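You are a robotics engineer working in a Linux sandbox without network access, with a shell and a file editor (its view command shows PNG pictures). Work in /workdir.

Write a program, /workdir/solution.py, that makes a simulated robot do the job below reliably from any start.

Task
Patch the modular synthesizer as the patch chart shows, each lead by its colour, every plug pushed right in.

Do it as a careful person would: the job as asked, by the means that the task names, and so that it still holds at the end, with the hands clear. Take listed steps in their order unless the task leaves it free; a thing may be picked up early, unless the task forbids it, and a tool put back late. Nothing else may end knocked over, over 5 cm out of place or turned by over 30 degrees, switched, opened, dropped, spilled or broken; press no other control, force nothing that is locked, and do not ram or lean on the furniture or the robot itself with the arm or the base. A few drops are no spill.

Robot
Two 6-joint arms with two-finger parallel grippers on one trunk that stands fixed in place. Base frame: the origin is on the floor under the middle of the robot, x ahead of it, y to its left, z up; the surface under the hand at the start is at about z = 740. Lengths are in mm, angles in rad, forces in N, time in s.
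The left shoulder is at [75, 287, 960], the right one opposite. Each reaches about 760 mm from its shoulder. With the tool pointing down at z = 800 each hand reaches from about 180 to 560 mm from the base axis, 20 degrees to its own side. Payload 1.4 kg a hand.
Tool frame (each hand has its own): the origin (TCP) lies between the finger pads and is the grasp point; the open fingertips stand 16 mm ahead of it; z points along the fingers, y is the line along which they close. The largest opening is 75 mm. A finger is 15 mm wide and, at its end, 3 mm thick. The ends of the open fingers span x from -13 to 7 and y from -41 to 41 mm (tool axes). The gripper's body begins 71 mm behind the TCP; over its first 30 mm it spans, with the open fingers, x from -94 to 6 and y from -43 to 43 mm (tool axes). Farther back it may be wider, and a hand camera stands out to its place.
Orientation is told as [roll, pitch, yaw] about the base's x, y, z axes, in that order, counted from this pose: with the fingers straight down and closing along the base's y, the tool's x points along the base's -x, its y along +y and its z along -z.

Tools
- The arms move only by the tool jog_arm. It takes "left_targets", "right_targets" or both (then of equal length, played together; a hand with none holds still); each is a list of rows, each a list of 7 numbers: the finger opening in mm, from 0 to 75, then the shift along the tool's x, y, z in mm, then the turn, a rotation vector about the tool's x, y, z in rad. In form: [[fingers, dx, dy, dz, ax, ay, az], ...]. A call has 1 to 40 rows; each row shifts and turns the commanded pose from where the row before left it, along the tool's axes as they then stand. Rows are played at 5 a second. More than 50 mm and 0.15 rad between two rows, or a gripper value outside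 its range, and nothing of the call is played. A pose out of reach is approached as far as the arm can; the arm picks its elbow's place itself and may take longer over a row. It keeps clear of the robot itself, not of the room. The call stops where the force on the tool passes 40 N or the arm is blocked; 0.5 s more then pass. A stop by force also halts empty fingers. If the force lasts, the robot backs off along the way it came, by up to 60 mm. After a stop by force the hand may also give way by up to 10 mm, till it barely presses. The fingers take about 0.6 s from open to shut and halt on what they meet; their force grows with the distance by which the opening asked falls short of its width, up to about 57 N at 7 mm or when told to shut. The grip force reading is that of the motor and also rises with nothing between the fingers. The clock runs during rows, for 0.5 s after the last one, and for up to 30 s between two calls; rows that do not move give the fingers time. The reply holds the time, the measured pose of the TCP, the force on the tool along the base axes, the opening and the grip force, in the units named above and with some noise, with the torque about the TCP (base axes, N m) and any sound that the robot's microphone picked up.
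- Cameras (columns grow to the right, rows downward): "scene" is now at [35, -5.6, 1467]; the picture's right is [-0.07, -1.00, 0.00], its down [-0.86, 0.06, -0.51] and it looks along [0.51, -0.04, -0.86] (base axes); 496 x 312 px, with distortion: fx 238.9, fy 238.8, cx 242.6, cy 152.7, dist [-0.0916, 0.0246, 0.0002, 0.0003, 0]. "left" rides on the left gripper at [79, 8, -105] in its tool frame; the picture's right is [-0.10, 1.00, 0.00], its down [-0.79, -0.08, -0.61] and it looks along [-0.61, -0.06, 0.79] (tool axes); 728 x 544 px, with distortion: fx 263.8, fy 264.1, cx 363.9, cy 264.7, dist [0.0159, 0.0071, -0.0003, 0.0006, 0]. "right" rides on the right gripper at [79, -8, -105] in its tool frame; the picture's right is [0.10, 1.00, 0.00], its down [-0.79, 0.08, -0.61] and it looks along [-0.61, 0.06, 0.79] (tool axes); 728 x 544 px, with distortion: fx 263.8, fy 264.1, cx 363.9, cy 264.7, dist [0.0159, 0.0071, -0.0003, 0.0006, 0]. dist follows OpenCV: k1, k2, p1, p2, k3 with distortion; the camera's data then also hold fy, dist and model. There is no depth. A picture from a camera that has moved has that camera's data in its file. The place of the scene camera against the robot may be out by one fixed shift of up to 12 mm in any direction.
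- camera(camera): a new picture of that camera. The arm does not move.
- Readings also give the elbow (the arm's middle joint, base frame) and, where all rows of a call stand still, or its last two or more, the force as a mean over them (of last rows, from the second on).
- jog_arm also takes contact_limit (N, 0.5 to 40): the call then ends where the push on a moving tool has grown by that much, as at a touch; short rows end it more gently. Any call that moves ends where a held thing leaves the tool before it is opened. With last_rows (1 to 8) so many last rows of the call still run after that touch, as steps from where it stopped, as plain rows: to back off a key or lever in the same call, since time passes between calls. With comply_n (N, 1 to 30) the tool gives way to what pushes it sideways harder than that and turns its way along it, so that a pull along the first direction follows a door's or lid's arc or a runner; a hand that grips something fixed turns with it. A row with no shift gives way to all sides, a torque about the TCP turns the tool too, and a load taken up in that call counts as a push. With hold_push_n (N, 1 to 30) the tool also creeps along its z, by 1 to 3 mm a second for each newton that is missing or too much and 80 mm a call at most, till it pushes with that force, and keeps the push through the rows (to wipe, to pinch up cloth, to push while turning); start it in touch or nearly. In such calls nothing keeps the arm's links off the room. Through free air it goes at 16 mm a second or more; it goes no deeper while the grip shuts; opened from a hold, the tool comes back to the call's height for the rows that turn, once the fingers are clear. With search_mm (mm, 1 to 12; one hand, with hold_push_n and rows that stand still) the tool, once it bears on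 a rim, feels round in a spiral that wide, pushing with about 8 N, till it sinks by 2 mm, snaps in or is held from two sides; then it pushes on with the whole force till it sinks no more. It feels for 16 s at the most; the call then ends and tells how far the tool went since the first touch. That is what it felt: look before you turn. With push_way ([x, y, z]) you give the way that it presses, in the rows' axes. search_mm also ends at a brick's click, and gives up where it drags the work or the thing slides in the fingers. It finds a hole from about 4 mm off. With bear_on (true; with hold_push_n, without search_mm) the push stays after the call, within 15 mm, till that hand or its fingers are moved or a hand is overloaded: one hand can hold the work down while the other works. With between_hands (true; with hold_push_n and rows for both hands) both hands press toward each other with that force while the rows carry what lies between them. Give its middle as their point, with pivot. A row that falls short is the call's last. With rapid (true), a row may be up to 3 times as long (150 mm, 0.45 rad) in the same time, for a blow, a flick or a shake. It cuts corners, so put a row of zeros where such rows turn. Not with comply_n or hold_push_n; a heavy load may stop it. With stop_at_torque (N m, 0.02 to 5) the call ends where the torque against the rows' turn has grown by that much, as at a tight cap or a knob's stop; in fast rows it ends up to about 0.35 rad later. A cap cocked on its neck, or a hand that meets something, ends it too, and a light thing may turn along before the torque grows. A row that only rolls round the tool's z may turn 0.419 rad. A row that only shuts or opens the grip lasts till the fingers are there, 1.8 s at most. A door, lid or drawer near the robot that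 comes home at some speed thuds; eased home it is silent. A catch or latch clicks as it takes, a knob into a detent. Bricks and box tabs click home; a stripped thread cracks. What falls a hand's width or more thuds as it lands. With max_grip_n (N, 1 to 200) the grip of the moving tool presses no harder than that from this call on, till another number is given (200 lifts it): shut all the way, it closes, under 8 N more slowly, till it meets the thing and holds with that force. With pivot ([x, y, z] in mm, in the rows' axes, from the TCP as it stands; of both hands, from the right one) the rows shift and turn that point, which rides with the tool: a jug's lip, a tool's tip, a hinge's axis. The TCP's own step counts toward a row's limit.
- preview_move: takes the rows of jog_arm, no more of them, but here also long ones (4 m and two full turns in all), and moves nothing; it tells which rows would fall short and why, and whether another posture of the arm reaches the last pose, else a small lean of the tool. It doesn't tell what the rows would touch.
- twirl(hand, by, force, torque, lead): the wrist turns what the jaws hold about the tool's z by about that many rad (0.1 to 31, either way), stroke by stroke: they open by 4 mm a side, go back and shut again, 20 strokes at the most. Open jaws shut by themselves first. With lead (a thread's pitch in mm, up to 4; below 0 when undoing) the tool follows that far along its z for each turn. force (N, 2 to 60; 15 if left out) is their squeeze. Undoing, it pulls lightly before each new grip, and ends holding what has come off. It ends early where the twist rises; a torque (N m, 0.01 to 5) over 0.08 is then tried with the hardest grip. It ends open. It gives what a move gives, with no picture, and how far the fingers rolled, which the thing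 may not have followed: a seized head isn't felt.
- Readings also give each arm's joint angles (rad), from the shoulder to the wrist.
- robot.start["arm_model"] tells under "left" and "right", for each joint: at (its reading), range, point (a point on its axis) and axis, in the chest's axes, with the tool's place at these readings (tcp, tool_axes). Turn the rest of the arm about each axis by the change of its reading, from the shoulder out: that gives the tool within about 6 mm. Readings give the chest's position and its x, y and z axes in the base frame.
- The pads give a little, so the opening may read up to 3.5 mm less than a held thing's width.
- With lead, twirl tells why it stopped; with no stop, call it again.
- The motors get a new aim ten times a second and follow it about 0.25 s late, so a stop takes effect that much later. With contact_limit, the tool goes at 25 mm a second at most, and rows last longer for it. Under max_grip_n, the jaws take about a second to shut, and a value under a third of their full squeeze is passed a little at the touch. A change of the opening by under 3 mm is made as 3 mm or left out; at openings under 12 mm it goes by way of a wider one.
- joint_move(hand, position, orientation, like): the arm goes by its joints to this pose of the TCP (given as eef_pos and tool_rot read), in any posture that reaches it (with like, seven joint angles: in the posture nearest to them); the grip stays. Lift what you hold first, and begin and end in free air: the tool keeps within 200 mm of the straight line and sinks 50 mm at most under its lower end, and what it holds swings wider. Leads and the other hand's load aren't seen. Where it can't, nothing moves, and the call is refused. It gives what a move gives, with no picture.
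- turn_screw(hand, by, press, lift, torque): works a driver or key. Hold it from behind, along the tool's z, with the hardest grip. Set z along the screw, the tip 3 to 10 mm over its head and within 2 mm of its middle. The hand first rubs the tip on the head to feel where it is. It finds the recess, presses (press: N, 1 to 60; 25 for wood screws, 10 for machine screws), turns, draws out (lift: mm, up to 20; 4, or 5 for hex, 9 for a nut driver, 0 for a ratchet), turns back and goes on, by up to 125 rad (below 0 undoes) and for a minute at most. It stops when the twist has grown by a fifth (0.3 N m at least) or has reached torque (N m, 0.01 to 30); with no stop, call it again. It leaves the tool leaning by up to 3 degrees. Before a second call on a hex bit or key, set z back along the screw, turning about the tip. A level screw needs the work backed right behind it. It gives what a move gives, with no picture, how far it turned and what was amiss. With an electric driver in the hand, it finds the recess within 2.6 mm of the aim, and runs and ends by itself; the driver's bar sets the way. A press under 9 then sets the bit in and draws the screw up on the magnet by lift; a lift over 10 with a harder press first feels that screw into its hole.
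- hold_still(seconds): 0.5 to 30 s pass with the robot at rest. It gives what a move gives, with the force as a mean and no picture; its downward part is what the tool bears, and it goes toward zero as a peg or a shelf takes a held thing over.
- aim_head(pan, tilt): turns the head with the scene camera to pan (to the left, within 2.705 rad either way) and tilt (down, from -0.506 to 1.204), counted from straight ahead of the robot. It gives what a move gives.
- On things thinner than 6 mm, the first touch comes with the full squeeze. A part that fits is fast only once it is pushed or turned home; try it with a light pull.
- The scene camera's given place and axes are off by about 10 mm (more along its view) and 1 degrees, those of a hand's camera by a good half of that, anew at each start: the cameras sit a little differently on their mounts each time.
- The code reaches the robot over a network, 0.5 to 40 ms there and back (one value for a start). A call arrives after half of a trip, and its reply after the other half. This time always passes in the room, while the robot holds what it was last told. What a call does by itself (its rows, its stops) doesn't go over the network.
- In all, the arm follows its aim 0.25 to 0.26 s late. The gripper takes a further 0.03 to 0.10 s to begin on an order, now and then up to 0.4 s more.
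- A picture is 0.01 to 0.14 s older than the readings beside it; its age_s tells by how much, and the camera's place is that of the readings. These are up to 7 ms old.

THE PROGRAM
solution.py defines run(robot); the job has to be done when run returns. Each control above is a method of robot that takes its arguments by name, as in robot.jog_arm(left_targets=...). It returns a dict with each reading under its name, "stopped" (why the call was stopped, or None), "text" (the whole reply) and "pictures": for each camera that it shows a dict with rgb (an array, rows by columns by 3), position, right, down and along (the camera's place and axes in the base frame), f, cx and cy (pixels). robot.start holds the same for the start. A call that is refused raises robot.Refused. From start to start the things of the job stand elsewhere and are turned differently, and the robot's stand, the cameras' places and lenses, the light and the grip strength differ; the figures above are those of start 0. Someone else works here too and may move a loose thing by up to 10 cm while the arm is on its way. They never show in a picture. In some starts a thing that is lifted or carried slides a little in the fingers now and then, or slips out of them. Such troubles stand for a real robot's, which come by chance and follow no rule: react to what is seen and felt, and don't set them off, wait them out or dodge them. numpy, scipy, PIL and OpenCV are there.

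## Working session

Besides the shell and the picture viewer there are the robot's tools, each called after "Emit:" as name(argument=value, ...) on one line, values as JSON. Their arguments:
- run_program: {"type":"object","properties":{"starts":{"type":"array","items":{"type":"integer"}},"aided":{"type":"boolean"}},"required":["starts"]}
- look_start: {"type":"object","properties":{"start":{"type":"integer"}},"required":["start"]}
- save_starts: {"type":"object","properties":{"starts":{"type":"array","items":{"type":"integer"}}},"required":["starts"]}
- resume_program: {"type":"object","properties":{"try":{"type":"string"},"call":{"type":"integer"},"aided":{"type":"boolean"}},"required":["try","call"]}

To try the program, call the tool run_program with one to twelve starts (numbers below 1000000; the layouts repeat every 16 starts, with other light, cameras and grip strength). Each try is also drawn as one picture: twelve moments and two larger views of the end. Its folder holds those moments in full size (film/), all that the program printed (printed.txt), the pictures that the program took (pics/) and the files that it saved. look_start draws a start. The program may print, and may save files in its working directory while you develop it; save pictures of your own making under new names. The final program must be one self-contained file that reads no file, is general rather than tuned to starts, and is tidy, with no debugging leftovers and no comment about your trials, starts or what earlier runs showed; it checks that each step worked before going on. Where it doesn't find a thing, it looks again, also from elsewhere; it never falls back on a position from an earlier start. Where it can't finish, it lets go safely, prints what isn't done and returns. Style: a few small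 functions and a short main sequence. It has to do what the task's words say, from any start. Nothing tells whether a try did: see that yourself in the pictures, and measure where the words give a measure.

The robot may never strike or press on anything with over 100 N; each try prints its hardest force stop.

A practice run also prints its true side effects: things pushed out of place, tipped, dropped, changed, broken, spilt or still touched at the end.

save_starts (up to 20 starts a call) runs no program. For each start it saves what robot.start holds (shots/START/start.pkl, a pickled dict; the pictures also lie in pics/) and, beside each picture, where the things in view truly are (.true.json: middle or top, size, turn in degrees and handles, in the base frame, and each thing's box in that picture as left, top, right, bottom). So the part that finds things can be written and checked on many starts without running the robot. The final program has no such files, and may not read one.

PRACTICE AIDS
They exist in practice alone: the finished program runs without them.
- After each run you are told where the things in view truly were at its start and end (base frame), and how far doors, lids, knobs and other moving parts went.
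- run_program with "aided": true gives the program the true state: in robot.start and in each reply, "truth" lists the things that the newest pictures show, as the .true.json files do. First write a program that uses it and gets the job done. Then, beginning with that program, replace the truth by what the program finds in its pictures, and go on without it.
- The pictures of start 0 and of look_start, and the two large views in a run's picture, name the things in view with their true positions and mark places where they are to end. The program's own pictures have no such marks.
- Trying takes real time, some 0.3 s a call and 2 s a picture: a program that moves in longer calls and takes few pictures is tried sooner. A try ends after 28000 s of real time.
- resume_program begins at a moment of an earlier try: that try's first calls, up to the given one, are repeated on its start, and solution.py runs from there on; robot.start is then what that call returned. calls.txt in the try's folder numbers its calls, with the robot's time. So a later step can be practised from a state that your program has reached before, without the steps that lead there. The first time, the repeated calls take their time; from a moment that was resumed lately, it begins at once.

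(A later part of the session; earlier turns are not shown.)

```bash
cd /workdir && ls && wc -l src/*.py dev/*.py && cat src/a_geom.py src/b_world.py
```

```text
dev
pics
runs
shots
solution.py
src
start0
v
   131 src/a_geom.py
    50 src/b_world.py
   149 src/c_view.py
   139 src/d_plug.py
   210 src/e_arm.py
   139 src/f_bench.py
   395 src/g_moves.py
    88 dev/arm.py
    13 dev/base.py
    78 dev/dbg.py
    10 dev/h.py
    47 dev/kin.py
    13 dev/layouts.py
     5 dev/lib.py
    26 dev/logs.py
    46 dev/m1.py
     9 dev/m10.py
    11 dev/m11.py
    11 dev/m12.py
    31 dev/m13.py
    21 dev/m14.py
     5 dev/m15.py
    13 dev/m16.py
    12 dev/m17.py
    28 dev/m18.py
    24 dev/m19.py
    16 dev/m2.py
    13 dev/m20.py
    14 dev/m21.py
    14 dev/m22.py
    23 dev/m23.py
    11 dev/m24.py
    15 dev/m25.py
     5 dev/m26.py
    19 dev/m27.py
    10 dev/m28.py
    11 dev/m29.py
    28 dev/m3.py
    15 dev/m4.py
     9 dev/m5.py
    25 dev/m6.py
    10 dev/m7.py
    16 dev/m8.py
    11 dev/m9.py
    17 dev/mont.py
   121 dev/panel.py
    13 dev/plot.py
    42 dev/plug.py
    31 dev/s.py
    19 dev/t1.py
    10 dev/t2.py
    14 dev/t3.py
    14 dev/t4.py
    11 dev/t_head.py
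     7 dev/v.py
     6 dev/w.py
    18 dev/x1.py
    22 dev/x2.py
    32 dev/x3.py
  2346 total
"""Patch the modular synthesizer as its patch chart shows.

Everything is reckoned in the panel's frame: origin in the middle of the panel's top, x toward the knobs,
y to the left, z up. Lengths are in mm.
"""
import functools
import itertools

import cv2
import numpy as np
from scipy.spatial.transform import Rotation

DOWN = np.diag([-1.0, 1.0, -1.0])
UP = np.array([0.0, 0.0, 1.0])
TRUNK = [((-500, -400, 0), (130, 400, 905)), ((-500, -60, 0), (60, 60, 2000))]    # boxes in the base frame


# ---------------------------------------------------------------- geometry

def unit(v):
    return v / (np.linalg.norm(v, axis=-1, keepdims=True) + 1e-12)


def rot(vector):
    return Rotation.from_rotvec(vector).as_matrix()


def rotvec(R):
    return Rotation.from_matrix(R).as_rotvec()


def euler(axes, *angles):
    return Rotation.from_euler(axes, np.stack(np.broadcast_arrays(*angles), -1)).as_matrix()


def pose(R, place, point=(0, 0, 0)):
    """The pose, or poses, with axes R that bring the own `point` to `place`."""
    p = place - (R @ np.asarray(point, float)[..., None])[..., 0]
    T = np.zeros(p.shape[:-1] + (4, 4))
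    T[..., :3, :3], T[..., :3, 3], T[..., 3, 3] = R, p, 1
    return T


def shifted(T, by):
    return pose(T[..., :3, :3], T[..., :3, 3] + by)


def nudged(T, d):
    return pose(rot(d[:3]) @ T[:3, :3], T[:3, 3] + d[3:])


def between(A, B):
    """The turn and the shift that lead from pose A to pose B."""
    return np.r_[rotvec(B[:3, :3] @ A[:3, :3].T), B[:3, 3] - A[:3, 3]]


def apply(T, points):
    moved = np.atleast_2d(points) @ np.swapaxes(T[..., :3, :3], -1, -2) + T[..., None, :3, 3]
    return moved[..., 0, :] if np.ndim(points) == 1 else moved


def inv(T):
    return np.linalg.inv(T)


def leaning(heading, lean):
    """Tool axes with the fingers leaning from straight down toward `heading`, the camera behind them."""
    return euler('ZY', np.radians(heading), -np.radians(lean)) @ DOWN


def grid(*axes):
    return np.stack(np.meshgrid(*axes, indexing='ij'), -1).reshape(-1, len(axes)).astype(float)


class Linkage:
    """Closed-form kinematics of one arm, in the base frame."""
    UPPER, FORE, BEND, WRIST, TCP = 264.0, 252.25, 0.2402, 74.1, np.array([44.0, 0.0, 166.3])
    LOW = np.array([-2.0, -0.4, 0.52, -1.44, 0.15, -1.98])
    HIGH = np.array([2.0, 1.95, 2.75, 1.44, 2.99, 1.98])
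    HAND = np.array([(0, 0, -5), (-30, 0, -35), (-50, 0, -70), (-44, 0, -120), (30, 0, -122), (80, 0, -115)])
    RADII = np.array([45, 45, 45, 45, 45, 45, 25, 48, 58, 45, 18, 26])    # of balls round the forearm, the wrist and the hand

    def __init__(self, side):
        self.foot = np.array([60.1, 300.0 * side, 960.0])

    def reach_out(self, q):
        """The elbow, the forearm's end and the wrist's centre."""
        fore = q[..., 1] + q[..., 2] - self.BEND
        angles = np.stack([q[..., 1], fore, fore + self.BEND + q[..., 3]], -1)
        lengths = np.array([self.UPPER, self.FORE, self.WRIST])
        out, up = 20 + np.cumsum(lengths * np.sin(angles), -1), np.cumsum(lengths * np.cos(angles), -1)
        return self.foot + np.stack([out * np.cos(q[..., :1]), out * np.sin(q[..., :1]), up], -1)

    def fk(self, q):
        R = euler('ZYX', q[..., 0], q[..., 1:4].sum(-1) - np.pi, np.pi / 2 - q[..., 4]) @ leaning(-np.degrees(q[..., 5]), 0)
        return pose(R, self.reach_out(q)[..., 2, :], -self.TCP)

    def balls(self, q):
        points = self.reach_out(q)
        forearm = np.linspace(points[..., 0, :], points[..., 1, :], 5, axis=-2)
        return np.concatenate([forearm, points[..., 2:, :], apply(self.fk(q), self.HAND)], -2)

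    def room(self, q, others):
        """How far the arm is from being stopped short of the trunk or of the other arm's balls."""
        balls = self.balls(q)
        gaps = (np.linalg.norm(balls[..., None, :] - others, axis=-1) - self.RADII).min(-1) - 28
        return (np.minimum(gaps, distance(balls, TRUNK)) - self.RADII).min(-1)

    def ik(self, T):
        w = apply(T, -self.TCP) - self.foot
        q1 = np.arctan2(w[..., 1], w[..., 0])
        pitch, side, roll = Rotation.from_matrix(euler('ZY', -q1, 0) @ T[..., :3, :3] @ DOWN).as_euler('YXZ').T
        out = np.hypot(w[..., 0], w[..., 1]) - 20 + self.WRIST * np.sin(pitch)
        up = w[..., 2] + self.WRIST * np.cos(pitch)
        cos = (out ** 2 + up ** 2 - self.UPPER ** 2 - self.FORE ** 2) / (2 * self.UPPER * self.FORE)
        bend = np.arccos(np.clip(cos, -1, 1)) - np.maximum(cos - 1, 0)
        q2 = np.arctan2(out, up) - np.arctan2(self.FORE * np.sin(bend), self.UPPER + self.FORE * np.cos(bend))
        q3 = bend + self.BEND
        return np.stack([q1, q2, q3, pitch + np.pi - q2 - q3, np.pi / 2 - side, -roll], -1)

    def slack(self, q):
        """How far the joints are from their nearest limit; below 0 the pose is out of reach."""
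        return np.minimum(q - self.LOW, self.HIGH - q).min(-1)

    def slopes(self, q, point):
        """How the tool's `point` moves with each joint."""
        return (apply(self.fk(q + 1e-5 * np.eye(6)), point) - apply(self.fk(q), point)).T / 1e-5


def tool_reading(reply, hand):
    return pose(euler('xyz', *reply[hand + '_tool_rot']) @ DOWN, np.array(reply[hand + '_eef_pos']))


# ---------------------------------------------------------------- the synthesizer, the plugs and the gripper

PANEL_HEIGHT, TABLE = 790.0, -50.0
JACKS = np.array([(x, 160 - 80 * module + y, 0.6) for module in range(5)
                  for x, y in ((-39.25, 20), (-39.25, -20), (-1.25, 0))])
CHART = {'blue': (4, 11), 'red': (0, 5), 'yellow': (1, 8), 'pink': (7, 14), 'green': (10, 12)}
RADIUS, SLEEVE, PIN = 5.5, 13.0, 27.0    # a plug's radius; from its sleeve's middle to the sleeve's end and the pin's tip
HOLD = np.array([-1.0, 0.0, 11.0])       # where a plug is gripped, in the tool's frame
BEHIND = 1.0                             # how far that is behind the sleeve's middle

# Obstacles are boxes, from their lowest to their highest corner: table, case, knobs, chart, tape recorder.
FIXTURES = [((-2000, -2000, -500), (2000, 2000, TABLE)), ((-66, -215, -99), (66, 215, 1)),
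            ((24, -190, -99), (44, 190, 11)), ((260, -350, -99), (400, 350, 300)), ((-150, 480, -99), (400, 900, 80))]

# Sections through a finger: z, x of its back, thickness at the front and at the back.
FINGER = [(16, -8, 3, 3), (-10, -30, 8, 9), (-38, -60, 19, 27), (-50, -95, 23, 33), (-70, -95, 23, 33)]
HOUSING = [((-94, 6), (-44, 44), (-94, -70)), ((-79, -9), (-35, 35), (-200, -94)),
           ((-9, 73), (-12, 12), (-128, -116)), ((73, 97), (-22, 22), (-128, -102))]


def gripper_blocks(gap):
    """The gripper as blocks of eight corners in the tool's frame; the camera and its stalk come last."""
    sections = np.array([[(6, 0, z), (6, front, z), (x, 0, z), (x, back, z)] for z, x, front, back in FINGER], float)
    finger = np.concatenate([sections[:-1], sections[1:]], 1) + [0, gap / 2, 0]
    return np.concatenate([finger, finger * [1, -1, 1], [grid(*box) for box in HOUSING]])


@functools.lru_cache()
def gripper_points(gap):
    u = grid(*[np.linspace(0, 1, 4)] * 3)[:, None]
    weights = np.where(grid(*[(0, 1)] * 3), u, 1 - u).prod(-1)
    return (weights @ gripper_blocks(gap)).reshape(-1, 3)


def distance(points, boxes):
    """How far the points are outside the nearest box."""
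    x, y, z = np.moveaxis(points, -1, 0).astype(np.float32, order='C')
    nearest = np.inf
    for (x0, y0, z0), (x1, y1, z1) in np.float32(boxes):
        across = np.maximum(np.maximum(x0 - x, x - x1), np.maximum(y0 - y, y - y1))
        nearest = np.minimum(nearest, np.maximum(across, np.maximum(z0 - z, z - z1)))
    return nearest


def clearance(T, gap, boxes):
    """The room that the gripper has at the poses T. Its fingertips may touch what is under them."""
    points = gripper_points(gap)
    return distance(apply(T, points) + np.outer(np.clip(points[:, 2] + 6, 0, 12), UP), boxes).min(-1)
```

```bash
cd /workdir && cat src/e_arm.py src/f_bench.py
```

```text
# ---------------------------------------------------------------- the arms

class Arm:
    """One arm. From its camera's pictures of the panel it learns its own errors: the offsets of its six joints,
    the turn and shift of its camera on the mount, and the turn and shift of the panel."""
    DOUBT = np.diag(np.r_[0.015, 0.02, 0.025, 0.04, 0.04, 0.04, [0.012] * 3, [4] * 3, 0.03, 15, 15, 4] ** 2)
    SLIDE = np.diag(np.r_[[0] * 12, 0.06, 15, 15, 0] ** 2)    # the added doubt when the synthesizer has slid
    WOBBLE = np.diag(np.repeat([0.004, 0.8], 3) ** 2)         # what the errors don't explain of the camera's pose
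    FRICTION = np.array([3, 13, 7, 7, 4, 4]) / 1000           # how far the joints trail their aim, rad
    STIFFNESS = np.array([80, 80, 80, 10, 10, 10]) * 1000     # N mm / rad
    PARKED = np.array([0.9, -0.25, 1.9, 1.2, np.pi / 2, 0])

    def __init__(self, robot, hand):
        self.robot, self.hand, self.side = robot, hand, 1 if hand == 'left' else -1
        self.linkage, self.other = Linkage(self.side), None
        self.parked = self.PARKED * [self.side, 1, 1, 1, 1, 1]
        self.read(robot.start)
        self.aim, self.gap, self.held = self.joints, 75, None
        self.given_mount = inv(tool_reading(self.reply, hand)) @ camera_pose(self.reply['pictures'][hand])
        self.given_panel = pose(np.eye(3), PANEL_HEIGHT * UP)
        self.errors, self.cov, self.sag = np.zeros(16), self.DOUBT, np.zeros(6)

    def read(self, reply):
        self.reply, self.joints = reply, self.linkage.ik(tool_reading(reply, self.hand))

    def panel(self, errors=None):
        errors = self.errors if errors is None else errors
        return self.given_panel @ pose(rot(errors[12] * UP), errors[13:])

    def mount(self, errors=None):
        errors = self.errors if errors is None else errors
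        return self.given_mount @ pose(rot(errors[6:9]), errors[9:12])

    def tool(self, joints=None, errors=None):
        errors = self.errors if errors is None else errors
        return inv(self.panel(errors)) @ self.linkage.fk((self.joints if joints is None else joints) + errors[:6])

    def camera(self, errors):
        return self.tool(None, errors) @ self.mount(errors)

    def solve(self, T):
        return self.linkage.ik(self.panel() @ T) - self.errors[:6]

    def slack(self, T):
        return self.linkage.slack(self.solve(T))

    def at(self, point=HOLD):
        return apply(self.tool(), point)

    def shoulder(self):
        return apply(inv(self.panel()), self.linkage.foot)

    def outward(self, places):
        """The headings from the shoulder to these places."""
        way = places - self.shoulder()
        return np.degrees(np.arctan2(way[..., 1], way[..., 0]))

    def width(self):
        return self.reply[self.hand + '_finger_gap']

    def holds(self):
        return self.gap == 0 and 7.5 < self.width() < 12

    def stays(self):
        """Where the joints are while the other arm works."""
        return self.joints if self.holds() else self.parked

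    def learn(self, camera, noise):
        """A Kalman step with this measured pose of the camera."""
        errors = self.errors
        for _ in range(3):
            off = between(self.camera(errors), camera)
            slopes = np.stack([off - between(self.camera(errors + d), camera) for d in 1e-5 * np.eye(16)], 1) / 1e-5
            gain = self.cov @ slopes.T @ inv(slopes @ self.cov @ slopes.T + noise)
            errors = self.errors + gain @ (off + slopes @ (errors - self.errors))
        self.errors, self.cov = errors, self.cov - gain @ slopes @ self.cov

    def look(self):
        """A view from the hand's camera, placed by the panel where that shows. It also notices if the panel has slid."""
        picture = self.robot.camera(camera=self.hand)['pictures'][self.hand]
        self.joints = self.linkage.ik(camera_pose(picture) @ inv(self.given_mount))
        view, before = View(picture, self.camera(self.errors)), self.panel()
        view.free *= cv2.erode(view.cover(apply(self.tool(), gripper_blocks(self.width())[:10])), None)
        slopes = np.stack([between(view.T, self.camera(self.errors + d)) for d in 1e-5 * np.eye(16)], 1) / 1e-5
        for slid in (False, True):
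            cov = self.cov + self.SLIDE * (1 if slid else 0.001)
            doubt = slopes @ cov @ slopes.T + self.WOBBLE
            fit = fit_camera(view, 3 * doubt + np.diag(np.diag(doubt)) * (not slid), 80 if slid else 40)
            off = fit and between(view.T, fit[0])
            if fit: view.off, view.chi, view.slid = off, off @ inv(doubt + fit[1]) @ off, slid
            view.placed = bool(fit) and off @ inv(doubt + fit[1]) @ off < (40 if slid else 14)
            if view.placed:
                view.T, self.cov = fit[0], cov
                self.learn(view.T, fit[1] + self.WOBBLE)
                if slid:
                    self.other.given_panel = self.panel() @ inv(before) @ self.other.given_panel
                    self.other.cov = self.other.cov + 0.03 * self.SLIDE
                break
        return view

    def rows(self, path):
        poses = self.linkage.fk(np.vstack([self.aim, path]))
        steps = inv(poses[:-1]) @ poses[1:]
        return np.c_[np.full(len(path), self.gap), steps[:, :3, 3], rotvec(steps[:, :3, :3])]

    def grip(self, gap):
        self.gap = gap
        return play({self: [self.aim] * 5})

    def line(self, goal):
        """Poses on the way to the goal: the grip goes straight while the joints turn the tool evenly."""
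        turns = self.tool(np.linspace(self.joints, self.solve(goal), 25))[:, :3, :3]
        return pose(turns, np.linspace(self.at(), apply(goal, HOLD), 25), HOLD)

    def route(self, goal, boxes, room):
        """Joint angles on a way to the goal that rises as far as it takes to keep `room` from the boxes."""
        way, lifts = self.line(goal), np.arange(0, 200, 10)
        rooms = np.array([clearance(shifted(way, lift * UP), 40, boxes) for lift in lifts])
        need = lifts[np.argmax(rooms >= np.minimum(room, rooms.max(0) - 5), 0)]
        need = np.minimum(np.maximum.accumulate(need), np.maximum.accumulate(need[::-1])[::-1])
        poses = np.concatenate([shifted(way[0], np.outer(np.linspace(0, need[0], 6), UP)),
                                shifted(way, np.outer(need, UP)),
                                shifted(way[-1], np.outer(np.linspace(need[-1], 0, 6), UP))])
        return self.solve(poses[1:]) + self.sag

    def nudge(self, goal, pace=5):
        """A straight move with allowance for the joints' friction."""
        ahead = self.sag + self.FRICTION * np.clip((self.solve(goal) - self.joints) / 0.006, -1, 1)
        return sweep({self: self.solve(self.line(goal)[4::5]) + ahead}, pace)

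    def settle(self, goal, point, tolerance):
        """Bring the tool's `point` to within the tolerance of its place at the goal, in free air."""
        for _ in range(3):
            if np.linalg.norm((apply(goal, point) - self.at(point)) / tolerance) < 1:
                break
            before = self.joints
            self.nudge(goal)
            lag, moved = self.aim - self.joints, self.joints - before
            self.sag = self.sag + 0.5 * (np.abs(moved) > 0.003) * (lag - self.FRICTION * np.sign(moved) - self.sag)
            self.sag = np.clip(self.sag, lag - 1.2 * self.FRICTION, lag + 1.2 * self.FRICTION).clip(-0.03, 0.03)

    def press(self, poses, point, forces):
        """Follow the poses, a row to each, while the tool's `point` bears on what it touches with these forces."""
        way = self.solve(poses)
        ahead = self.sag + 0.7 * self.FRICTION * np.clip(np.diff(way, axis=0, prepend=way[:1]) / 0.002, -1, 1)
        return play({self: way + ahead + forces @ self.panel()[:3, :3].T @ self.linkage.slopes(way[0], point) / self.STIFFNESS})

    def room(self, poses, others=None):
        """The arm's room at these poses, with the other arm at these joint angles or else parked."""
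        return self.linkage.room(self.solve(poses), self.other.linkage.balls(self.other.parked if others is None else others))

    def strain(self, poses, gap, boxes, others=None):
        """How much the poses lack of comfortable reach and room; about 10 where either is used up."""
        lack = 1000 * np.maximum(0.1 - self.slack(poses), 0) ** 2 + np.maximum(18 - self.room(poses, others), 0) ** 2 / 25
        lack[lack < 80] += np.maximum(9 - clearance(poses[lack < 80], gap, boxes), 0) ** 2 / 5
        return lack

    def aloft(self, place, pin=(0, 0, 0), others=None):
        """An easy pose with the grip at this place in the air and the held plug's pin as near as can be to that way."""
        turn, lean, roll = grid((-15, 0, 15, 30, 45), range(20, 91, 10), range(-105, 106, 15)).T
        R = leaning(self.outward(place) - self.side * turn, lean) @ euler('Z', np.radians(roll))
        poses = pose(R, place, HOLD)
        cost = np.abs(turn) / 20 + np.abs(lean - 40) / 40 + np.abs(roll) / 60 + 2 * (self.side * roll < 0)
        return poses[np.argmin(cost - 12 * R @ self.held.axis @ pin + self.strain(poses, 10, FIXTURES[:2], others))]

    def viewpoint(self, target, boxes, turn=0, slant=25, far=280, roll=0):
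        """The tool pose that shows the target above the fingertips: as near as can be to the wished slant from straight
        down, turn from the arm's own direction (toward its other side), distance and roll of the camera."""
        change = grid(range(-45, 46, 15), range(-30, 31, 10), range(-40, 121, 40))
        turns, slants, fars = (change + [turn, slant, far]).T
        R = leaning(self.outward(target) - self.side * turns, slants - 15) @ rot(np.radians(roll) * np.array([-0.26, 0, 0.97]))
        poses = pose(R, target, self.mount()[:3, 3] + np.outer(fars, [-0.26, 0, 0.97]))
        room = np.minimum(clearance(poses, 75, boxes), 30 + self.room(poses, self.other.stays()))
        cost = np.abs(change) @ [1.5, 1.5, 0.3] + 1000 * (self.slack(poses) < 0.05)
        return poses[np.argmin(cost + 100 * np.maximum(45 - room, 0))]


def play(paths):
    """Send the arms' aims along paths of joint angles, a row to each unless it is too far. True if nothing stopped them."""
    steps = np.stack([arm.rows(path)[:, 1:].reshape(-1, 2, 3) for arm, path in paths.items()])
    parts = (np.linalg.norm(steps, axis=3) / (46, 0.138)).max((0, 2)).astype(int) + 1
    paths = {arm: np.concatenate([np.linspace(a, b, n + 1)[1:] for a, b, n in zip([arm.aim, *path], path, parts)])
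             for arm, path in paths.items()}
    mover = next(iter(paths))
    for rows in np.array_split(np.arange(parts.sum()), parts.sum() // 40 + 1):
        reply = mover.robot.jog_arm(**{arm.hand + '_targets': arm.rows(path[rows]).tolist() for arm, path in paths.items()})
        stopped = reply['stopped'] or 'out of reach' in reply['text']
        for arm in (mover, mover.other):
            arm.read(reply)
        for arm, path in paths.items():
            arm.aim = arm.joints if stopped else path[rows[-1]]
        if stopped:
            return False
    return True


def sweep(corners, pace):
    """Play paths through these joint angles at about `pace` mm a row, easing in and out, unless a wrist would flip over."""
    if any(np.abs(np.diff(way, axis=0)).max(initial=0) > 0.9 for way in corners.values()):
        note('FLIP')
        return False
    corners = {arm: np.vstack([arm.aim, np.clip(way, Linkage.LOW - 0.04, Linkage.HIGH + 0.04)]) for arm, way in corners.items()}
    lengths = {arm: np.r_[0, np.cumsum(np.linalg.norm(np.diff(way, axis=0) * [500, 500, 400, 350, 350, 300], axis=1))] + 1e-9
               for arm, way in corners.items()}
    t = np.linspace(0, 1, int(1.3 * max(length[-1] for length in lengths.values()) / pace) + 3)[1:]
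    share = 0.5 * t + 0.5 * t * t * (3 - 2 * t)
    return play({arm: np.stack([np.interp(share * lengths[arm][-1], lengths[arm], angles) for angles in way.T], 1)
                 for arm, way in corners.items()})


# ---------------------------------------------------------------- looking around

def seated(jack):
    return Plug(JACKS[jack] + SLEEVE * UP, -UP)


def standing(sights, jack):
    """By how much the plug in this jack stands proud; None if no sight shows a plug there."""
    plug = seated(jack).refit(sights, (0.1, 1.5, 4, 0.002, 0.03), 0)
    off = plug.middle - seated(jack).middle
    note('standing?', jack, off, plug.scores)
    return off[2] if plug.scores.max() > 0.5 and np.hypot(*off[:2]) < 3.5 and off[2] > -4 else None


class Bench:
    """The two arms and those of them that aren't parked; the jacks that hold a plug, with its colour; the latest views
    of the table; and the places where a plug couldn't be taken."""
    CALIBRATION = [(40, 0, 30, 300, 0), (80, 30, 35, 260, 0), (-40, 10, 60, 260, 0), (120, -20, 50, 220, 0),
                   (80, 0, 15, 250, 60), (80, 0, 15, 250, -60)]

    def __init__(self, robot):
        self.robot, self.plugged, self.proud, self.views, self.misses, self.out = robot, {}, {}, [], [], set()
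        self.arms = left, right = Arm(robot, 'left'), Arm(robot, 'right')
        left.other, right.other, self.home = right, left, None

    def boxes(self, cords=False, also=()):
        """The obstacles, `also` plugs in these jacks; with `cords`, the room that the loops over the panel take up."""
        low, high = ((-20, -50, 0), (120, 50, 100)) if cords else ((-7, -7, 0), (7, 7, 45))
        return FIXTURES + [(JACKS[jack] + low, JACKS[jack] + high) for jack in (*self.plugged, *also)]

    def jacks_of(self, colour):
        return [jack for jack in self.plugged if self.plugged[jack] == colour]

    def check(self, views, plugged):
        """Note how far the plugs in these jacks stand proud, and forget those whose jack shows empty."""
        views = [view for view in views if view.placed]
        empty = [tuple(jack) for view in views for jack in hole_centres(view, view.T)[0]]
        for jack, colour in list(plugged.items()) if views else ():
            proud = standing(sights_of(views, colour), jack)
            if proud is not None:
                self.proud[jack] = proud
            elif tuple(JACKS[jack]) in empty:
                note('EMPTY', jack)
                del self.plugged[jack]

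    def park(self, arm):
        if arm in self.out:
            arm.gap = 75
            sweep({arm: arm.route(arm.tool(arm.parked), self.boxes(True), 40)}, 60)
            self.out.remove(arm)

    def go(self, arm, goal, room=40, pace=60, cords=False):
        """Bring the hand to the goal. The other one makes way, unless it holds a plug."""
        if not arm.other.holds():
            self.park(arm.other)
        self.out.add(arm)
        return sweep({arm: arm.route(goal, self.boxes(cords), room)}, pace)

    def go_both(self, goals):
        """Move both hands at once. True if both still hold their plugs."""
        sweep({arm: arm.route(goal, self.boxes(), 30) for arm, goal in goals.items()}, 40)
        return all(arm.holds() for arm in self.arms)

    def view(self, arm, target, *how, avoid=()):
        arm.gap = 75
        self.go(arm, arm.viewpoint(np.array(target, float), [*self.boxes(True), *avoid], *how), cords=True)
        return arm.look()

    def calibrate(self):
        """Find the panel with the head's camera and let each arm learn its errors from it. True if that worked."""
        for arm in self.arms:
            sweep({arm: [arm.parked]}, 60)
        for pan in (0, 0.5, -0.5):
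            self.robot.aim_head(pan=pan, tilt=0.95)
            picture = self.robot.camera(camera='scene')['pictures']['scene']
            fit, panel = find_panel(View(picture, camera_pose(picture)))
            for arm in self.arms:
                arm.given_panel, arm.errors, arm.cov = panel, np.zeros(16), Arm.DOUBT
            if fit > 0.6 and all(sum(self.view(arm, (-20, y * arm.side, 0), *how).placed for y, *how in self.CALIBRATION) >= 4
                                 for arm in self.arms):
                self.home = self.arms[0].panel()
                return True
            for arm in self.arms:
                self.park(arm)
        return False

    def slid(self, points):
        """Where the points are in the frame that the panel had at first."""
        return apply(inv(self.home) @ self.arms[0].panel(), points)

    def site(self):
        """The place in front of the synthesizer that both hands reach best, and the way to the robot's left."""
        places, shoulders = grid([-150], range(-160, 161, 10), [0]), np.array([arm.shoulder() for arm in self.arms]) * [1, 1, 0]
        reach = np.linalg.norm(places[:, None] - shoulders, axis=2)
        return places[np.argmin(np.abs(reach - 440).max(1))], unit(shoulders[0] - shoulders[1])

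    def nearest(self, place, bias=0):
        """The arm on this place's side; one that is out counts as nearer by `bias`."""
        aside = apply(self.arms[0].panel(), np.array(place, float))[1]
        return max(self.arms, key=lambda arm: arm.side * aside + bias * (arm in self.out))

    def survey(self, x, y, turn=0, slant=30, far=310):
        view = self.view(self.nearest((x, y, 0), 240), (x, y, TABLE / 2), turn, slant, far)
        self.views = self.views[-3:] + [view]
        return view

    def loose(self, sights):
        """The plugs that the sights show on the table or on the synthesizer."""
        def allowed(points):
            missed = np.linalg.norm(points[..., None, :] - np.reshape(self.misses, (-1, 3)), axis=-1) < 15
            return (missed.sum(-1) < 2) & (self.slid(points)[..., 0] < np.where(points[..., 2] < TABLE + 15, 195, 80))

        return find_plugs(sights, (-340, -440, TABLE + RADIUS), (240, 340, 40), allowed)

    def search(self, colour):
        """Look at place after place till a loose plug of this colour shows well, also at a second look."""
        places = [(-150, 0), (-110, -220), (-130, 210), (130, -60), (60, -260), (110, 180), (-20, 0), (-250, -100), (-250, 130)]
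        for place in sorted(places, key=lambda place: colour != 'blue' or place != (130, -60)):
            sights = sights_of([self.survey(*place)], colour)
            plugs = self.loose(sights)
            note('found', *plugs)
            for plug in plugs[:1]:
                sights += sights_of([self.survey(*plug.middle[:2], 25, 20, 240)], colour)
                plugs = [plug for plug in self.loose(sights) if plug.scores[-1] > 0.55 and plug.score() > 0.65]
                note('again', *plugs)
                if plugs:
                    return plugs, sights
        return [], []

    def clutter(self, points):
        """How much lies on the table at these points, from 0 to 1."""
        amounts = np.zeros(points.shape[:-1])
        for view in self.views:
            odd = np.linalg.norm((view.tint - np.float32([0.27, -0.4])) / np.float32([0.25, 0.4]), axis=-1) > 1
            seen = view.read(view.layers((2 * np.float32(odd) - 1) * view.free), points)
            amounts = np.where(seen != 0, seen, amounts)
        return (amounts + 1) / 2
```

```bash
cd /workdir && cat src/g_moves.py
```

```text
# ---------------------------------------------------------------- choosing poses

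PITCH = 60    # degrees between the fingers and a plug that is held for plugging in
READY = Plug(HOLD, np.array([np.sin(np.radians(PITCH)), 0, np.cos(np.radians(PITCH))]))
HIGH = 320    # the height at which a hand lets a lead hang

# Grasps as pitch, roll about the plug and skew against it: for a plug on the table, for any other, for plugging in.
FROM_ABOVE = grid(range(40, 141, 5), range(-18, 19, 6), grid((0, 180), range(-36, 37, 12)).sum(1))
FROM_ANYWHERE = grid(range(45, 136, 15), range(-180, 180, 15), grid((0, 180), (-24, 0, 24)).sum(1))
FOR_PLUGGING = grid([PITCH], range(-180, 180, 6), [0])


def hand_axes(held):
    """In the tool's frame: the way the fingers point across the held plug, the way they close, the plug's axis."""
    ahead = unit(UP - held.axis[2] * held.axis)
    return ahead, np.cross(held.axis, ahead), held.axis


def backed(T, mm):
    return T @ pose(np.eye(3), -mm * UP)


def grasp_pose(plug, pitch, roll=0, skew=0):
    turn = euler('ZXY', np.radians(roll), np.radians(skew), -np.radians(pitch))
    return pose(plug_frame(plug.axis) @ turn, plug.along(-BEHIND), HOLD)


def choose_grasp(bench, arms, plugs, grasps=None):
    """The strain, the arm, the plug and the angles of the best grasp."""
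    options = []
    for arm, plug in itertools.product(arms, plugs):
        angles = grasps if grasps is not None else FROM_ABOVE if plug.lies() else FROM_ANYWHERE
        pitch, roll, skew = angles.T
        poses, around = grasp_pose(plug, pitch, roll, skew), (28, bench.boxes(), arm.other.stays())
        cost = 15 * np.sin(np.radians(skew)) ** 2 + np.abs(pitch - 90) / 25 + 2 * (skew > 90) + (arm not in bench.out)
        cost += np.square(arm.solve(poses)[:, 4:] - [np.pi / 2, 0]) @ [4, 0.4] + 20 * max(0.8 - plug.score(), 0)
        if plug.lies():
            beside = plug.along(np.arange(-16, 9, 4))[:, None] + np.outer([-15, -12, -9, 9, 12, 15], plug_frame(plug.axis)[:, 1])
            cost += (roll / 9) ** 2 + 20 * bench.clutter(beside).mean() - 7 * ((pitch == PITCH) & (skew == 0))
        strain = arm.strain(poses, *around)
        strain[strain < 30] += arm.strain(backed(poses[strain < 30], 45), *around) / 2
        best = np.argmin(cost + strain)
        options.append((cost[best] + strain[best], strain[best], arm, plug, angles[best]))
    return min(options, key=lambda option: option[0])[1:]


def seating(arm, held, jack, boxes):
    """The best tool pose that stands the held plug's tip on the jack, and its strain."""
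    ahead, across, axis = hand_axes(held)
    poses = pose(euler('Z', np.radians(np.arange(-120, 121, 6))) @ [ahead, -across, -axis], JACKS[jack], held.along(PIN))
    strain = arm.strain(shifted(poses, (SLEEVE - PIN) * UP), 22, boxes) + 5 * (arm.solve(poses)[:, 4] - np.pi / 2) ** 2
    return poses[np.argmin(strain)], strain.min()


def choose_jacks(bench, colour):
    """The hands with their jacks, in the order of plugging in. A hand that reaches neither jack gets a spare one."""
    options = []
    for (first, second), (jack, mate) in itertools.product(itertools.permutations(bench.arms), itertools.permutations(CHART[colour])):
        begin = seating(first, READY, jack, bench.boxes())[1]
        for other in set(range(len(JACKS))) - {jack, *bench.plugged}:
            cost = begin + 2 * (first.side * (JACKS[jack][1] - JACKS[other][1]) < 0)
            if other != mate:
                cost += 12 + max(np.linalg.norm(JACKS[other] - JACKS[jack]) - 170, 0) + 3 * (JACKS[other][0] > -20)
            options.append((cost, first, jack, second, other))
    best = (np.inf,)
    for cost, first, jack, second, other in sorted(options, key=lambda option: option[0]):
        if cost < best[0]:
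            cost += seating(second, READY, other, bench.boxes(also=[jack]))[1]
            best = min(best, (cost, (first, jack), (second, other)), key=lambda option: option[0])
    note('plan', best[0], [(arm.hand, jack) for arm, jack in best[1:]])
    return best[1:]


def way_in(arm, goal):
    """A pose in front of the goal from which the hand passes under the loops."""
    ahead = unit(goal[:3, 2] * [1, 1, 0])
    poses = shifted(goal, np.outer([-120, -95, -70, -40], ahead) + np.outer([35, 45, 55, 60], UP))
    return poses[np.argmax(np.minimum(np.minimum(arm.slack(poses), arm.room(poses) / 100 - 0.1), 0))]


def waiting(bench, arm, goal):
    """A pose beside the other hand's goal, clear of that hand but near enough to leave the lead slack."""
    offsets = grid(range(-160, 41, 20), range(-180, 181, 20), (70, 110))
    offsets = offsets[(np.linalg.norm(offsets, axis=1) < 205) & (arm.side * offsets @ bench.site()[1] > 50)]
    places = apply(goal, HOLD) + offsets
    poses = pose(leaning(arm.outward(places), PITCH), places, HOLD)
    room = np.minimum(*(arm.room(poses, arm.other.solve(T)) for T in (goal, way_in(arm.other, goal))))
    return poses[np.argmin(arm.strain(poses, 10, bench.boxes(True)) - np.minimum(room, 50) / 2 + offsets[:, 0] / 40)]


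# ---------------------------------------------------------------- getting a lead into the hands

def let_go(arm, gap=30, back=70):
    arm.grip(gap)
    arm.nudge(backed(arm.tool(), back), 12)


def close_on(arm, plug, goal):
    """Bring the open fingers round the plug and shut them. True if they have it well; else they let go."""
    arm.nudge(backed(goal, 22), 10)
    arm.settle(backed(goal, 16), HOLD, (2, 2, 3))
    arm.nudge(goal, 4)
    held = plug.moved(inv(arm.tool()))
    arm.grip(0)
    note('down', held, 'gap', arm.width())
    arm.held = Plug(held.middle * [1, 0, 1], unit(held.axis * [1, 0, 1]))
    if not arm.holds() or arm.width() < 8.7:
        let_go(arm, 40)
    return arm.holds()


def pick(bench, arm, plug, angles, colour, sights):
    """Look at the plug from close by and grip it. True if it is in the fingers."""
    note('grasp', arm.hand, plug, angles)
    arm.gap = 60
    if not bench.go(arm, backed(grasp_pose(plug, *angles), 45), 30, 50):
        return False
    sights = [(view, 0.3 * colours) for view, colours in sights] + sights_of([arm.look()], colour)
    seen = plug_near(plug.middle, sights)
    note('close', seen)
    dev_plug(arm, seen, colour)
    options = grasp_pose(seen, *(angles + grid([0], range(-180, 180, 3), [0])).T)
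    goal = options[np.argmax((options * grasp_pose(plug, *angles))[:, :3, :3].sum((1, 2)))]
    if seen.scores[-1] < 0.45 or seen.axis @ plug.axis < 0.85 or arm.slack(goal) < -0.08:
        return False
    arm.gap = 24 + 20 * abs(np.sin(np.radians(angles[2]))) if seen.lies() else 40
    return close_on(arm, seen, goal)


def shove(bench, y, way):
    """Slide the synthesizer some 30 mm at this y, toward the robot (way -1) or away from it (1), with shut fingers."""
    spot = np.array([-way * 94.0, y, -24])
    arm = bench.nearest(spot)
    poses = pose(leaning(*grid(arm.outward(spot) + np.arange(-30, 31, 10), range(15, 56, 5)).T), spot, HOLD)
    start = poses[np.argmin(arm.strain(poses, 0, bench.boxes()) + 5 * np.abs(poses[:, :2, 2] - [0.5 + 0.25 * way, 0]).sum(1))]
    arm.gap = 0
    if bench.go(arm, shifted(start, 45 * UP), 30, 50, True) and arm.nudge(start, 8):
        end, pulse = shifted(start, np.array([55 * way, 0, 0])), np.r_[0.25, 0.5, 0.75, [1] * 5, 0.6, 0.3, 0]
        arm.nudge(end, 6)
        for newtons in range(5, 20, 2):
            arm.press(np.array([end] * len(pulse)), HOLD, np.outer(newtons * pulse, [way, 0, min(way, 0) * 0.35]))
            note('shoved', newtons, arm.at() - spot)
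            if (arm.at() - spot)[0] * way > 38 or arm.at()[2] > -8:
                break
        arm.nudge(pose(start[:3, :3], arm.at() + [-12 * way, 0, 40], HOLD), 10)
    bench.view(arm, (0, y / 3, 0), 0, 30, 300)
    note('slid', bench.slid(grid([0], (-170, 0, 170), [0]))[:, 0])


def set_straight(bench):
    """Slide the synthesizer back if it has got out of its place."""
    ends = grid([0], (-180, 180), [0])
    for _ in range(5):
        off = bench.slid(ends)[:, 0]
        if abs(off.mean()) > 28:
            shove(bench, ends[np.argmax(np.abs(off)), 1], -np.sign(off.mean()))


def pick_loose(bench, colour):
    """Grip a plug of the loose lead, making room for that behind the synthesizer if need be. The hand, or None."""
    for _ in range(4):
        plugs, sights = bench.search(colour)
        if not plugs:
            return None
        strain, arm, plug, angles = choose_grasp(bench, bench.arms, plugs)
        note('strain', strain)
        if strain < 14 or plug.middle[0] < 66 or bench.slid(np.zeros(3))[0] < -36:
            if strain < 60 and pick(bench, arm, plug, angles, colour, sights):
                return arm
            bench.misses.append(plug.middle)
            return None
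        shove(bench, np.copysign(180, plug.middle[1]), -1)
    return None


def hoist(bench, arm):
    """Raise the gripped plug till its lead hangs free in front of the synthesizer. True if it does. A lead that lies by
    a corner may be caught round the foot there; it comes out when drawn straight up, with the case lifting a little."""
    spot = arm.at()[:2]
    corner = np.sign(spot) * (68, 195)
    spot = corner + (20, 0) if np.linalg.norm(spot - corner) < 160 else np.clip(spot, (-180, -300), (80, 300))
    arm.nudge(shifted(arm.tool(), 50 * UP), 12)
    if not (arm.holds() and bench.go(arm, arm.aloft(np.r_[spot, 130]), 30, 30)):
        return False
    for height in (HIGH, HIGH + 45, HIGH + 90):
        arm.nudge(arm.aloft(np.r_[spot, height]), 14)
        if arm.holds() and arm.at()[2] > height - 20:
            return bench.go(arm, arm.aloft(bench.site()[0] + HIGH * UP, UP), 30, 30) and arm.holds()
    return False


def take_hanging(bench, arm, colour):
    """Grip the plug that hangs from the other hand, ready for plugging in. True if both hands then hold the lead."""
    top, sights = arm.other.at(), []
    for turn in (-15, 30, 5) * 3:
        if not arm.other.holds():
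            break
        view = bench.view(arm, top - 255 * UP, turn, 60, 240, avoid=[(top - (50, 50, HIGH), top + (50, 50, 0))])
        sights = sights[-2:] + sights_of([view], colour)
        plugs = find_plugs(sights, top - (130, 130, 360), top + (130, 130, -130), lambda points: points[..., 2] > TABLE + 12)
        if len(sights) > 1: note('hanging', *plugs)
        if plugs:
            strain, _, plug, angles = choose_grasp(bench, [arm], plugs[:1], FOR_PLUGGING)
            note('strain', strain)
            if strain < 25:
                if pick(bench, arm, plug, angles, colour, sights):
                    return arm.other.holds()
                sights = []
    return False


def spread(bench, *heights):
    """Bring the hands side by side in front of the synthesizer, the upper one by way of these heights."""
    site, left = bench.site()
    return all(bench.go_both({arm: arm.aloft(site + 85 * arm.side * left + np.clip(arm.at()[2], 120, height) * UP) for arm in bench.arms})
               for height in heights)


def swap(bench, upper):
    """The hands change heights, and the one that was on top lets its plug hang, without a kink. True if that worked."""
    site, left = bench.site()
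    top, chord = upper.other.aloft(site + HIGH * UP, UP), 150 * upper.side * left - 230 * UP
    if spread(bench, 260, 170) and bench.go_both({upper.other: top, upper: upper.aloft(site + HIGH * UP + chord, unit(chord), upper.other.solve(top))}):
        note('release', upper.tool()[:3, :3] @ upper.held.axis @ unit(chord))
        let_go(upper, 60)
    return upper.other.holds() and not upper.holds()


def lay_down(bench):
    """Put what the hands hold on the table."""
    for arm in sorted(bench.arms, key=lambda arm: arm.at()[2]):
        if arm.gap == 0 and arm.width() > 1:
            if not arm.other.holds():
                place = np.array([-140, arm.at()[1], TABLE + 22])
                bench.go(arm, pose(leaning(arm.outward(place), 35), place, HOLD), 25, 30)
            let_go(arm, 60)
            bench.park(arm)


# ---------------------------------------------------------------- plugging in

def measure_both(bench, colour):
    """Correct the held plugs' places in the fingers, which each camera sees from the side in the other hand."""
    sights = sights_of([arm.look() for arm in bench.arms], colour)
    for arm, both in zip(bench.arms, (sights[::-1], sights)):
        tool = both[-1][0].T @ inv(arm.mount())
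        seen = arm.held.moved(tool).refit(both, (2, 1, 4, 0.1, 0.04), 0)
        note('stereo', arm.held, seen.moved(inv(tool)))
        dev_plug(arm, seen, colour)
        arm.held = seen.moved(inv(tool))


def measure_held(arm, colour):
    """The held plug in the tool's frame, by how the hand's camera sees it against the panel."""
    view = arm.look()
    expected = arm.held.moved(view.T @ inv(arm.mount()))
    seen = expected.refit(sights_of([view], colour), (0.05, 1.5, 4, 0.002, 0.06), 0)
    dev_plug(arm, seen, colour)
    return seen.moved(inv(arm.tool()))


def find_hole(arm, goal, tip, start, end):
    """Set the pin down at `start` from the goal and draw it lightly to `end`. True if the hole has caught it."""
    arm.settle(shifted(goal, start + 6 * UP), tip, (1, 1, 3))
    arm.nudge(shifted(goal, start - UP), 2.5)
    arm.press(shifted(goal, [start - UP] * 3), tip, np.outer([2, 4, 4], -UP))
    trail, way = [arm.at(tip)], unit(end - start)
    for stretch in np.linspace(start, end, 13)[1:].reshape(4, 3, 3):
        pull = 3 * unit((apply(goal, tip) + stretch[-1] + 8 * way - trail[-1]) * [1, 1, 0])
        arm.press(shifted(goal, stretch - UP), tip, pull - 4 * UP)
        trail.append(arm.at(tip))
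        sunk = max(point[2] for point in trail) - trail[-1][2]
        if sunk > 1.5 or sunk > 0.7 and len(trail) > 2 and (trail[-1] - trail[-2]) @ way < 1:
            dev_trail(goal, tip, trail)
            return True
    dev_trail(goal, tip, trail)
    return (trail[-1] - trail[-3]) @ way < 2


def push_home(arm, goal, tip):
    """Push the plug down, rocking it a little so that it doesn't jam. True if it has snapped in."""
    ahead, across = unit(goal[:3, 2] * [1, 1, 0]), goal[:3, 1]
    newtons = np.r_[7, 10, np.linspace(12, 23, 16), 19, 15, 11, 7, 3, 1]
    rows = np.arange(len(newtons))
    rocking = np.outer(0.06 * np.sin(rows * np.pi / 3), across) + np.outer(0.035 * np.sin(rows * np.pi / 4.5), ahead)
    turns = rot(rocking * (rows <= 18)[:, None]) @ goal[:3, :3]
    place = arm.at(tip)
    depths = np.linspace(0, place[2] - seated(0).along(PIN)[2], 9)[np.minimum(rows, 8)]
    arm.press(pose(turns, place - np.outer(depths, UP), tip), tip, np.outer(newtons, -UP))
    note('push', dev_rel(arm, goal, tip), 57.3 * between(goal, arm.tool())[:3] @ np.array([ahead, across, UP]).T)
    return 'snap' in arm.reply['text']


def seat(arm, goal, tip):
    """Push the plug home from where the hole has caught it. False if it skids off or stays out."""
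    caught = arm.at(tip)
    for attempt in range(3):
        if attempt == 2:
            arm.grip(15)
            arm.grip(0)
        if push_home(arm, goal, tip):
            return True
        if arm.at(tip)[2] > -3.5 or np.linalg.norm((arm.at(tip) - caught)[:2]) > 5:
            return False
    return arm.at(tip)[2] < -6


def withdraw(bench, arm, goal, colour, jack):
    """Let go of the plug in the jack, look at it and back away."""
    let_go(arm, 22)
    bench.check([arm.look()], {jack: colour})
    arm.nudge(way_in(arm, shifted(goal, 25 * UP)), 20)


def insert(bench, arm, colour, jack):
    """Plug the held plug into the jack and let go of it. True if it then stands there."""
    goal = seating(arm, arm.held, jack, bench.boxes())[0]
    if not bench.go(arm, shifted(goal, 16 * UP), 12, 20):
        return False
    for side, reach in ((0, 6), (0, 9), (2, 8), (-2, 8)):
        if not arm.holds():
            break
        held = measure_held(arm, colour)
        (goal, strain), tip = seating(arm, held, jack, bench.boxes()), held.along(PIN)
        note('held', held, 'strain', strain)
        if strain > 25:
            break
        ahead, across, _ = hand_axes(held) @ goal[:3, :3].T
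        if find_hole(arm, goal, tip, side * across - reach * ahead, side * across + reach * ahead) and seat(arm, goal, tip):
            bench.plugged[jack] = colour
            withdraw(bench, arm, goal, colour, jack)
            return jack in bench.plugged
        arm.nudge(pose(goal[:3, :3], apply(goal, tip) + 16 * UP, tip), 8)
    return False


def plug_in(bench, colour):
    """Plug in both ends of the lead that the hands hold."""
    (first, jack), (second, mate) = choose_jacks(bench, colour)
    if not spread(bench, 260, 120):
        return
    measure_both(bench, colour)
    goal = seating(first, first.held, jack, bench.boxes())[0]
    if (bench.go_both({first: way_in(first, goal), second: waiting(bench, second, goal)})
            and insert(bench, first, colour, jack) and second.holds()):
        mark(bench, 'second', colour)
        bench.go(second, way_in(second, seating(second, second.held, mate, bench.boxes())[0]), 20, 30)
        insert(bench, second, colour, mate)


def take_standing(bench, jack, next_jack=None):
    """Grip the plug that stands in the jack, with a hand that reaches the next one too. The hand, or None."""
    boxes = [box for box in bench.boxes() if distance(JACKS[jack] + 20 * UP, [box]) > 0]
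    arm = min(bench.arms, key=lambda arm: sum(seating(arm, READY, j, boxes)[1] for j in {jack, next_jack} - {None}))
    goal = shifted(seating(arm, READY, jack, boxes)[0], (SLEEVE - PIN + bench.proud.get(jack, 0) + BEHIND) * UP)
    arm.gap = 24
    if bench.go(arm, way_in(arm, goal), 30, 50, True) and arm.nudge(backed(goal, 45), 15):
        arm.look()
        if close_on(arm, Plug(seated(jack).along(-bench.proud.get(jack, 0)), -UP), goal):
            return arm
    return None


def pull_out(bench, arm, jack):
    """Draw the gripped plug out of its jack. True if it has come out."""
    start, tip = arm.tool(), arm.held.along(PIN)
    for newtons in (4, 7, 10, 13, 16):
        rocking = rot(np.outer(0.04 * np.sin(np.arange(10) * np.pi / 2.25), start[:3, 1])) @ start[:3, :3]
        arm.press(pose(rocking, apply(start, tip) + 10 * UP, tip), tip, np.outer(newtons * np.r_[0.3, 0.6, [1] * 5, 0.6, 0.3, 0], UP))
        note('pull', newtons, arm.at(tip) - JACKS[jack])
        if arm.at(tip)[2] > -5:
            del bench.plugged[jack]
            return arm.nudge(shifted(start, 40 * UP), 8) and arm.holds()
    return False


def patch(bench, colour):
    """One go at getting the lead of this colour into its jacks."""
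    mark(bench, 'patch', colour)
    jacks = bench.jacks_of(colour)
    if len(jacks) == 2:
        (wrong,), (right,) = set(jacks) - set(CHART[colour]), set(CHART[colour]) - set(jacks)
        arm = take_standing(bench, wrong, right)
        if arm and pull_out(bench, arm, wrong):
            insert(bench, arm, colour, right)
    else:
        arm = take_standing(bench, jacks[0]) if jacks else pick_loose(bench, colour)
        if (arm and (not jacks or pull_out(bench, arm, jacks[0])) and hoist(bench, arm) and take_hanging(bench, arm.other, colour)
                and (arm.held.axis @ READY.axis > 0.995 or swap(bench, arm) and take_hanging(bench, arm, colour))):
            mark(bench, 'plug_in', colour)
            plug_in(bench, colour)
    lay_down(bench)
    set_straight(bench)
```

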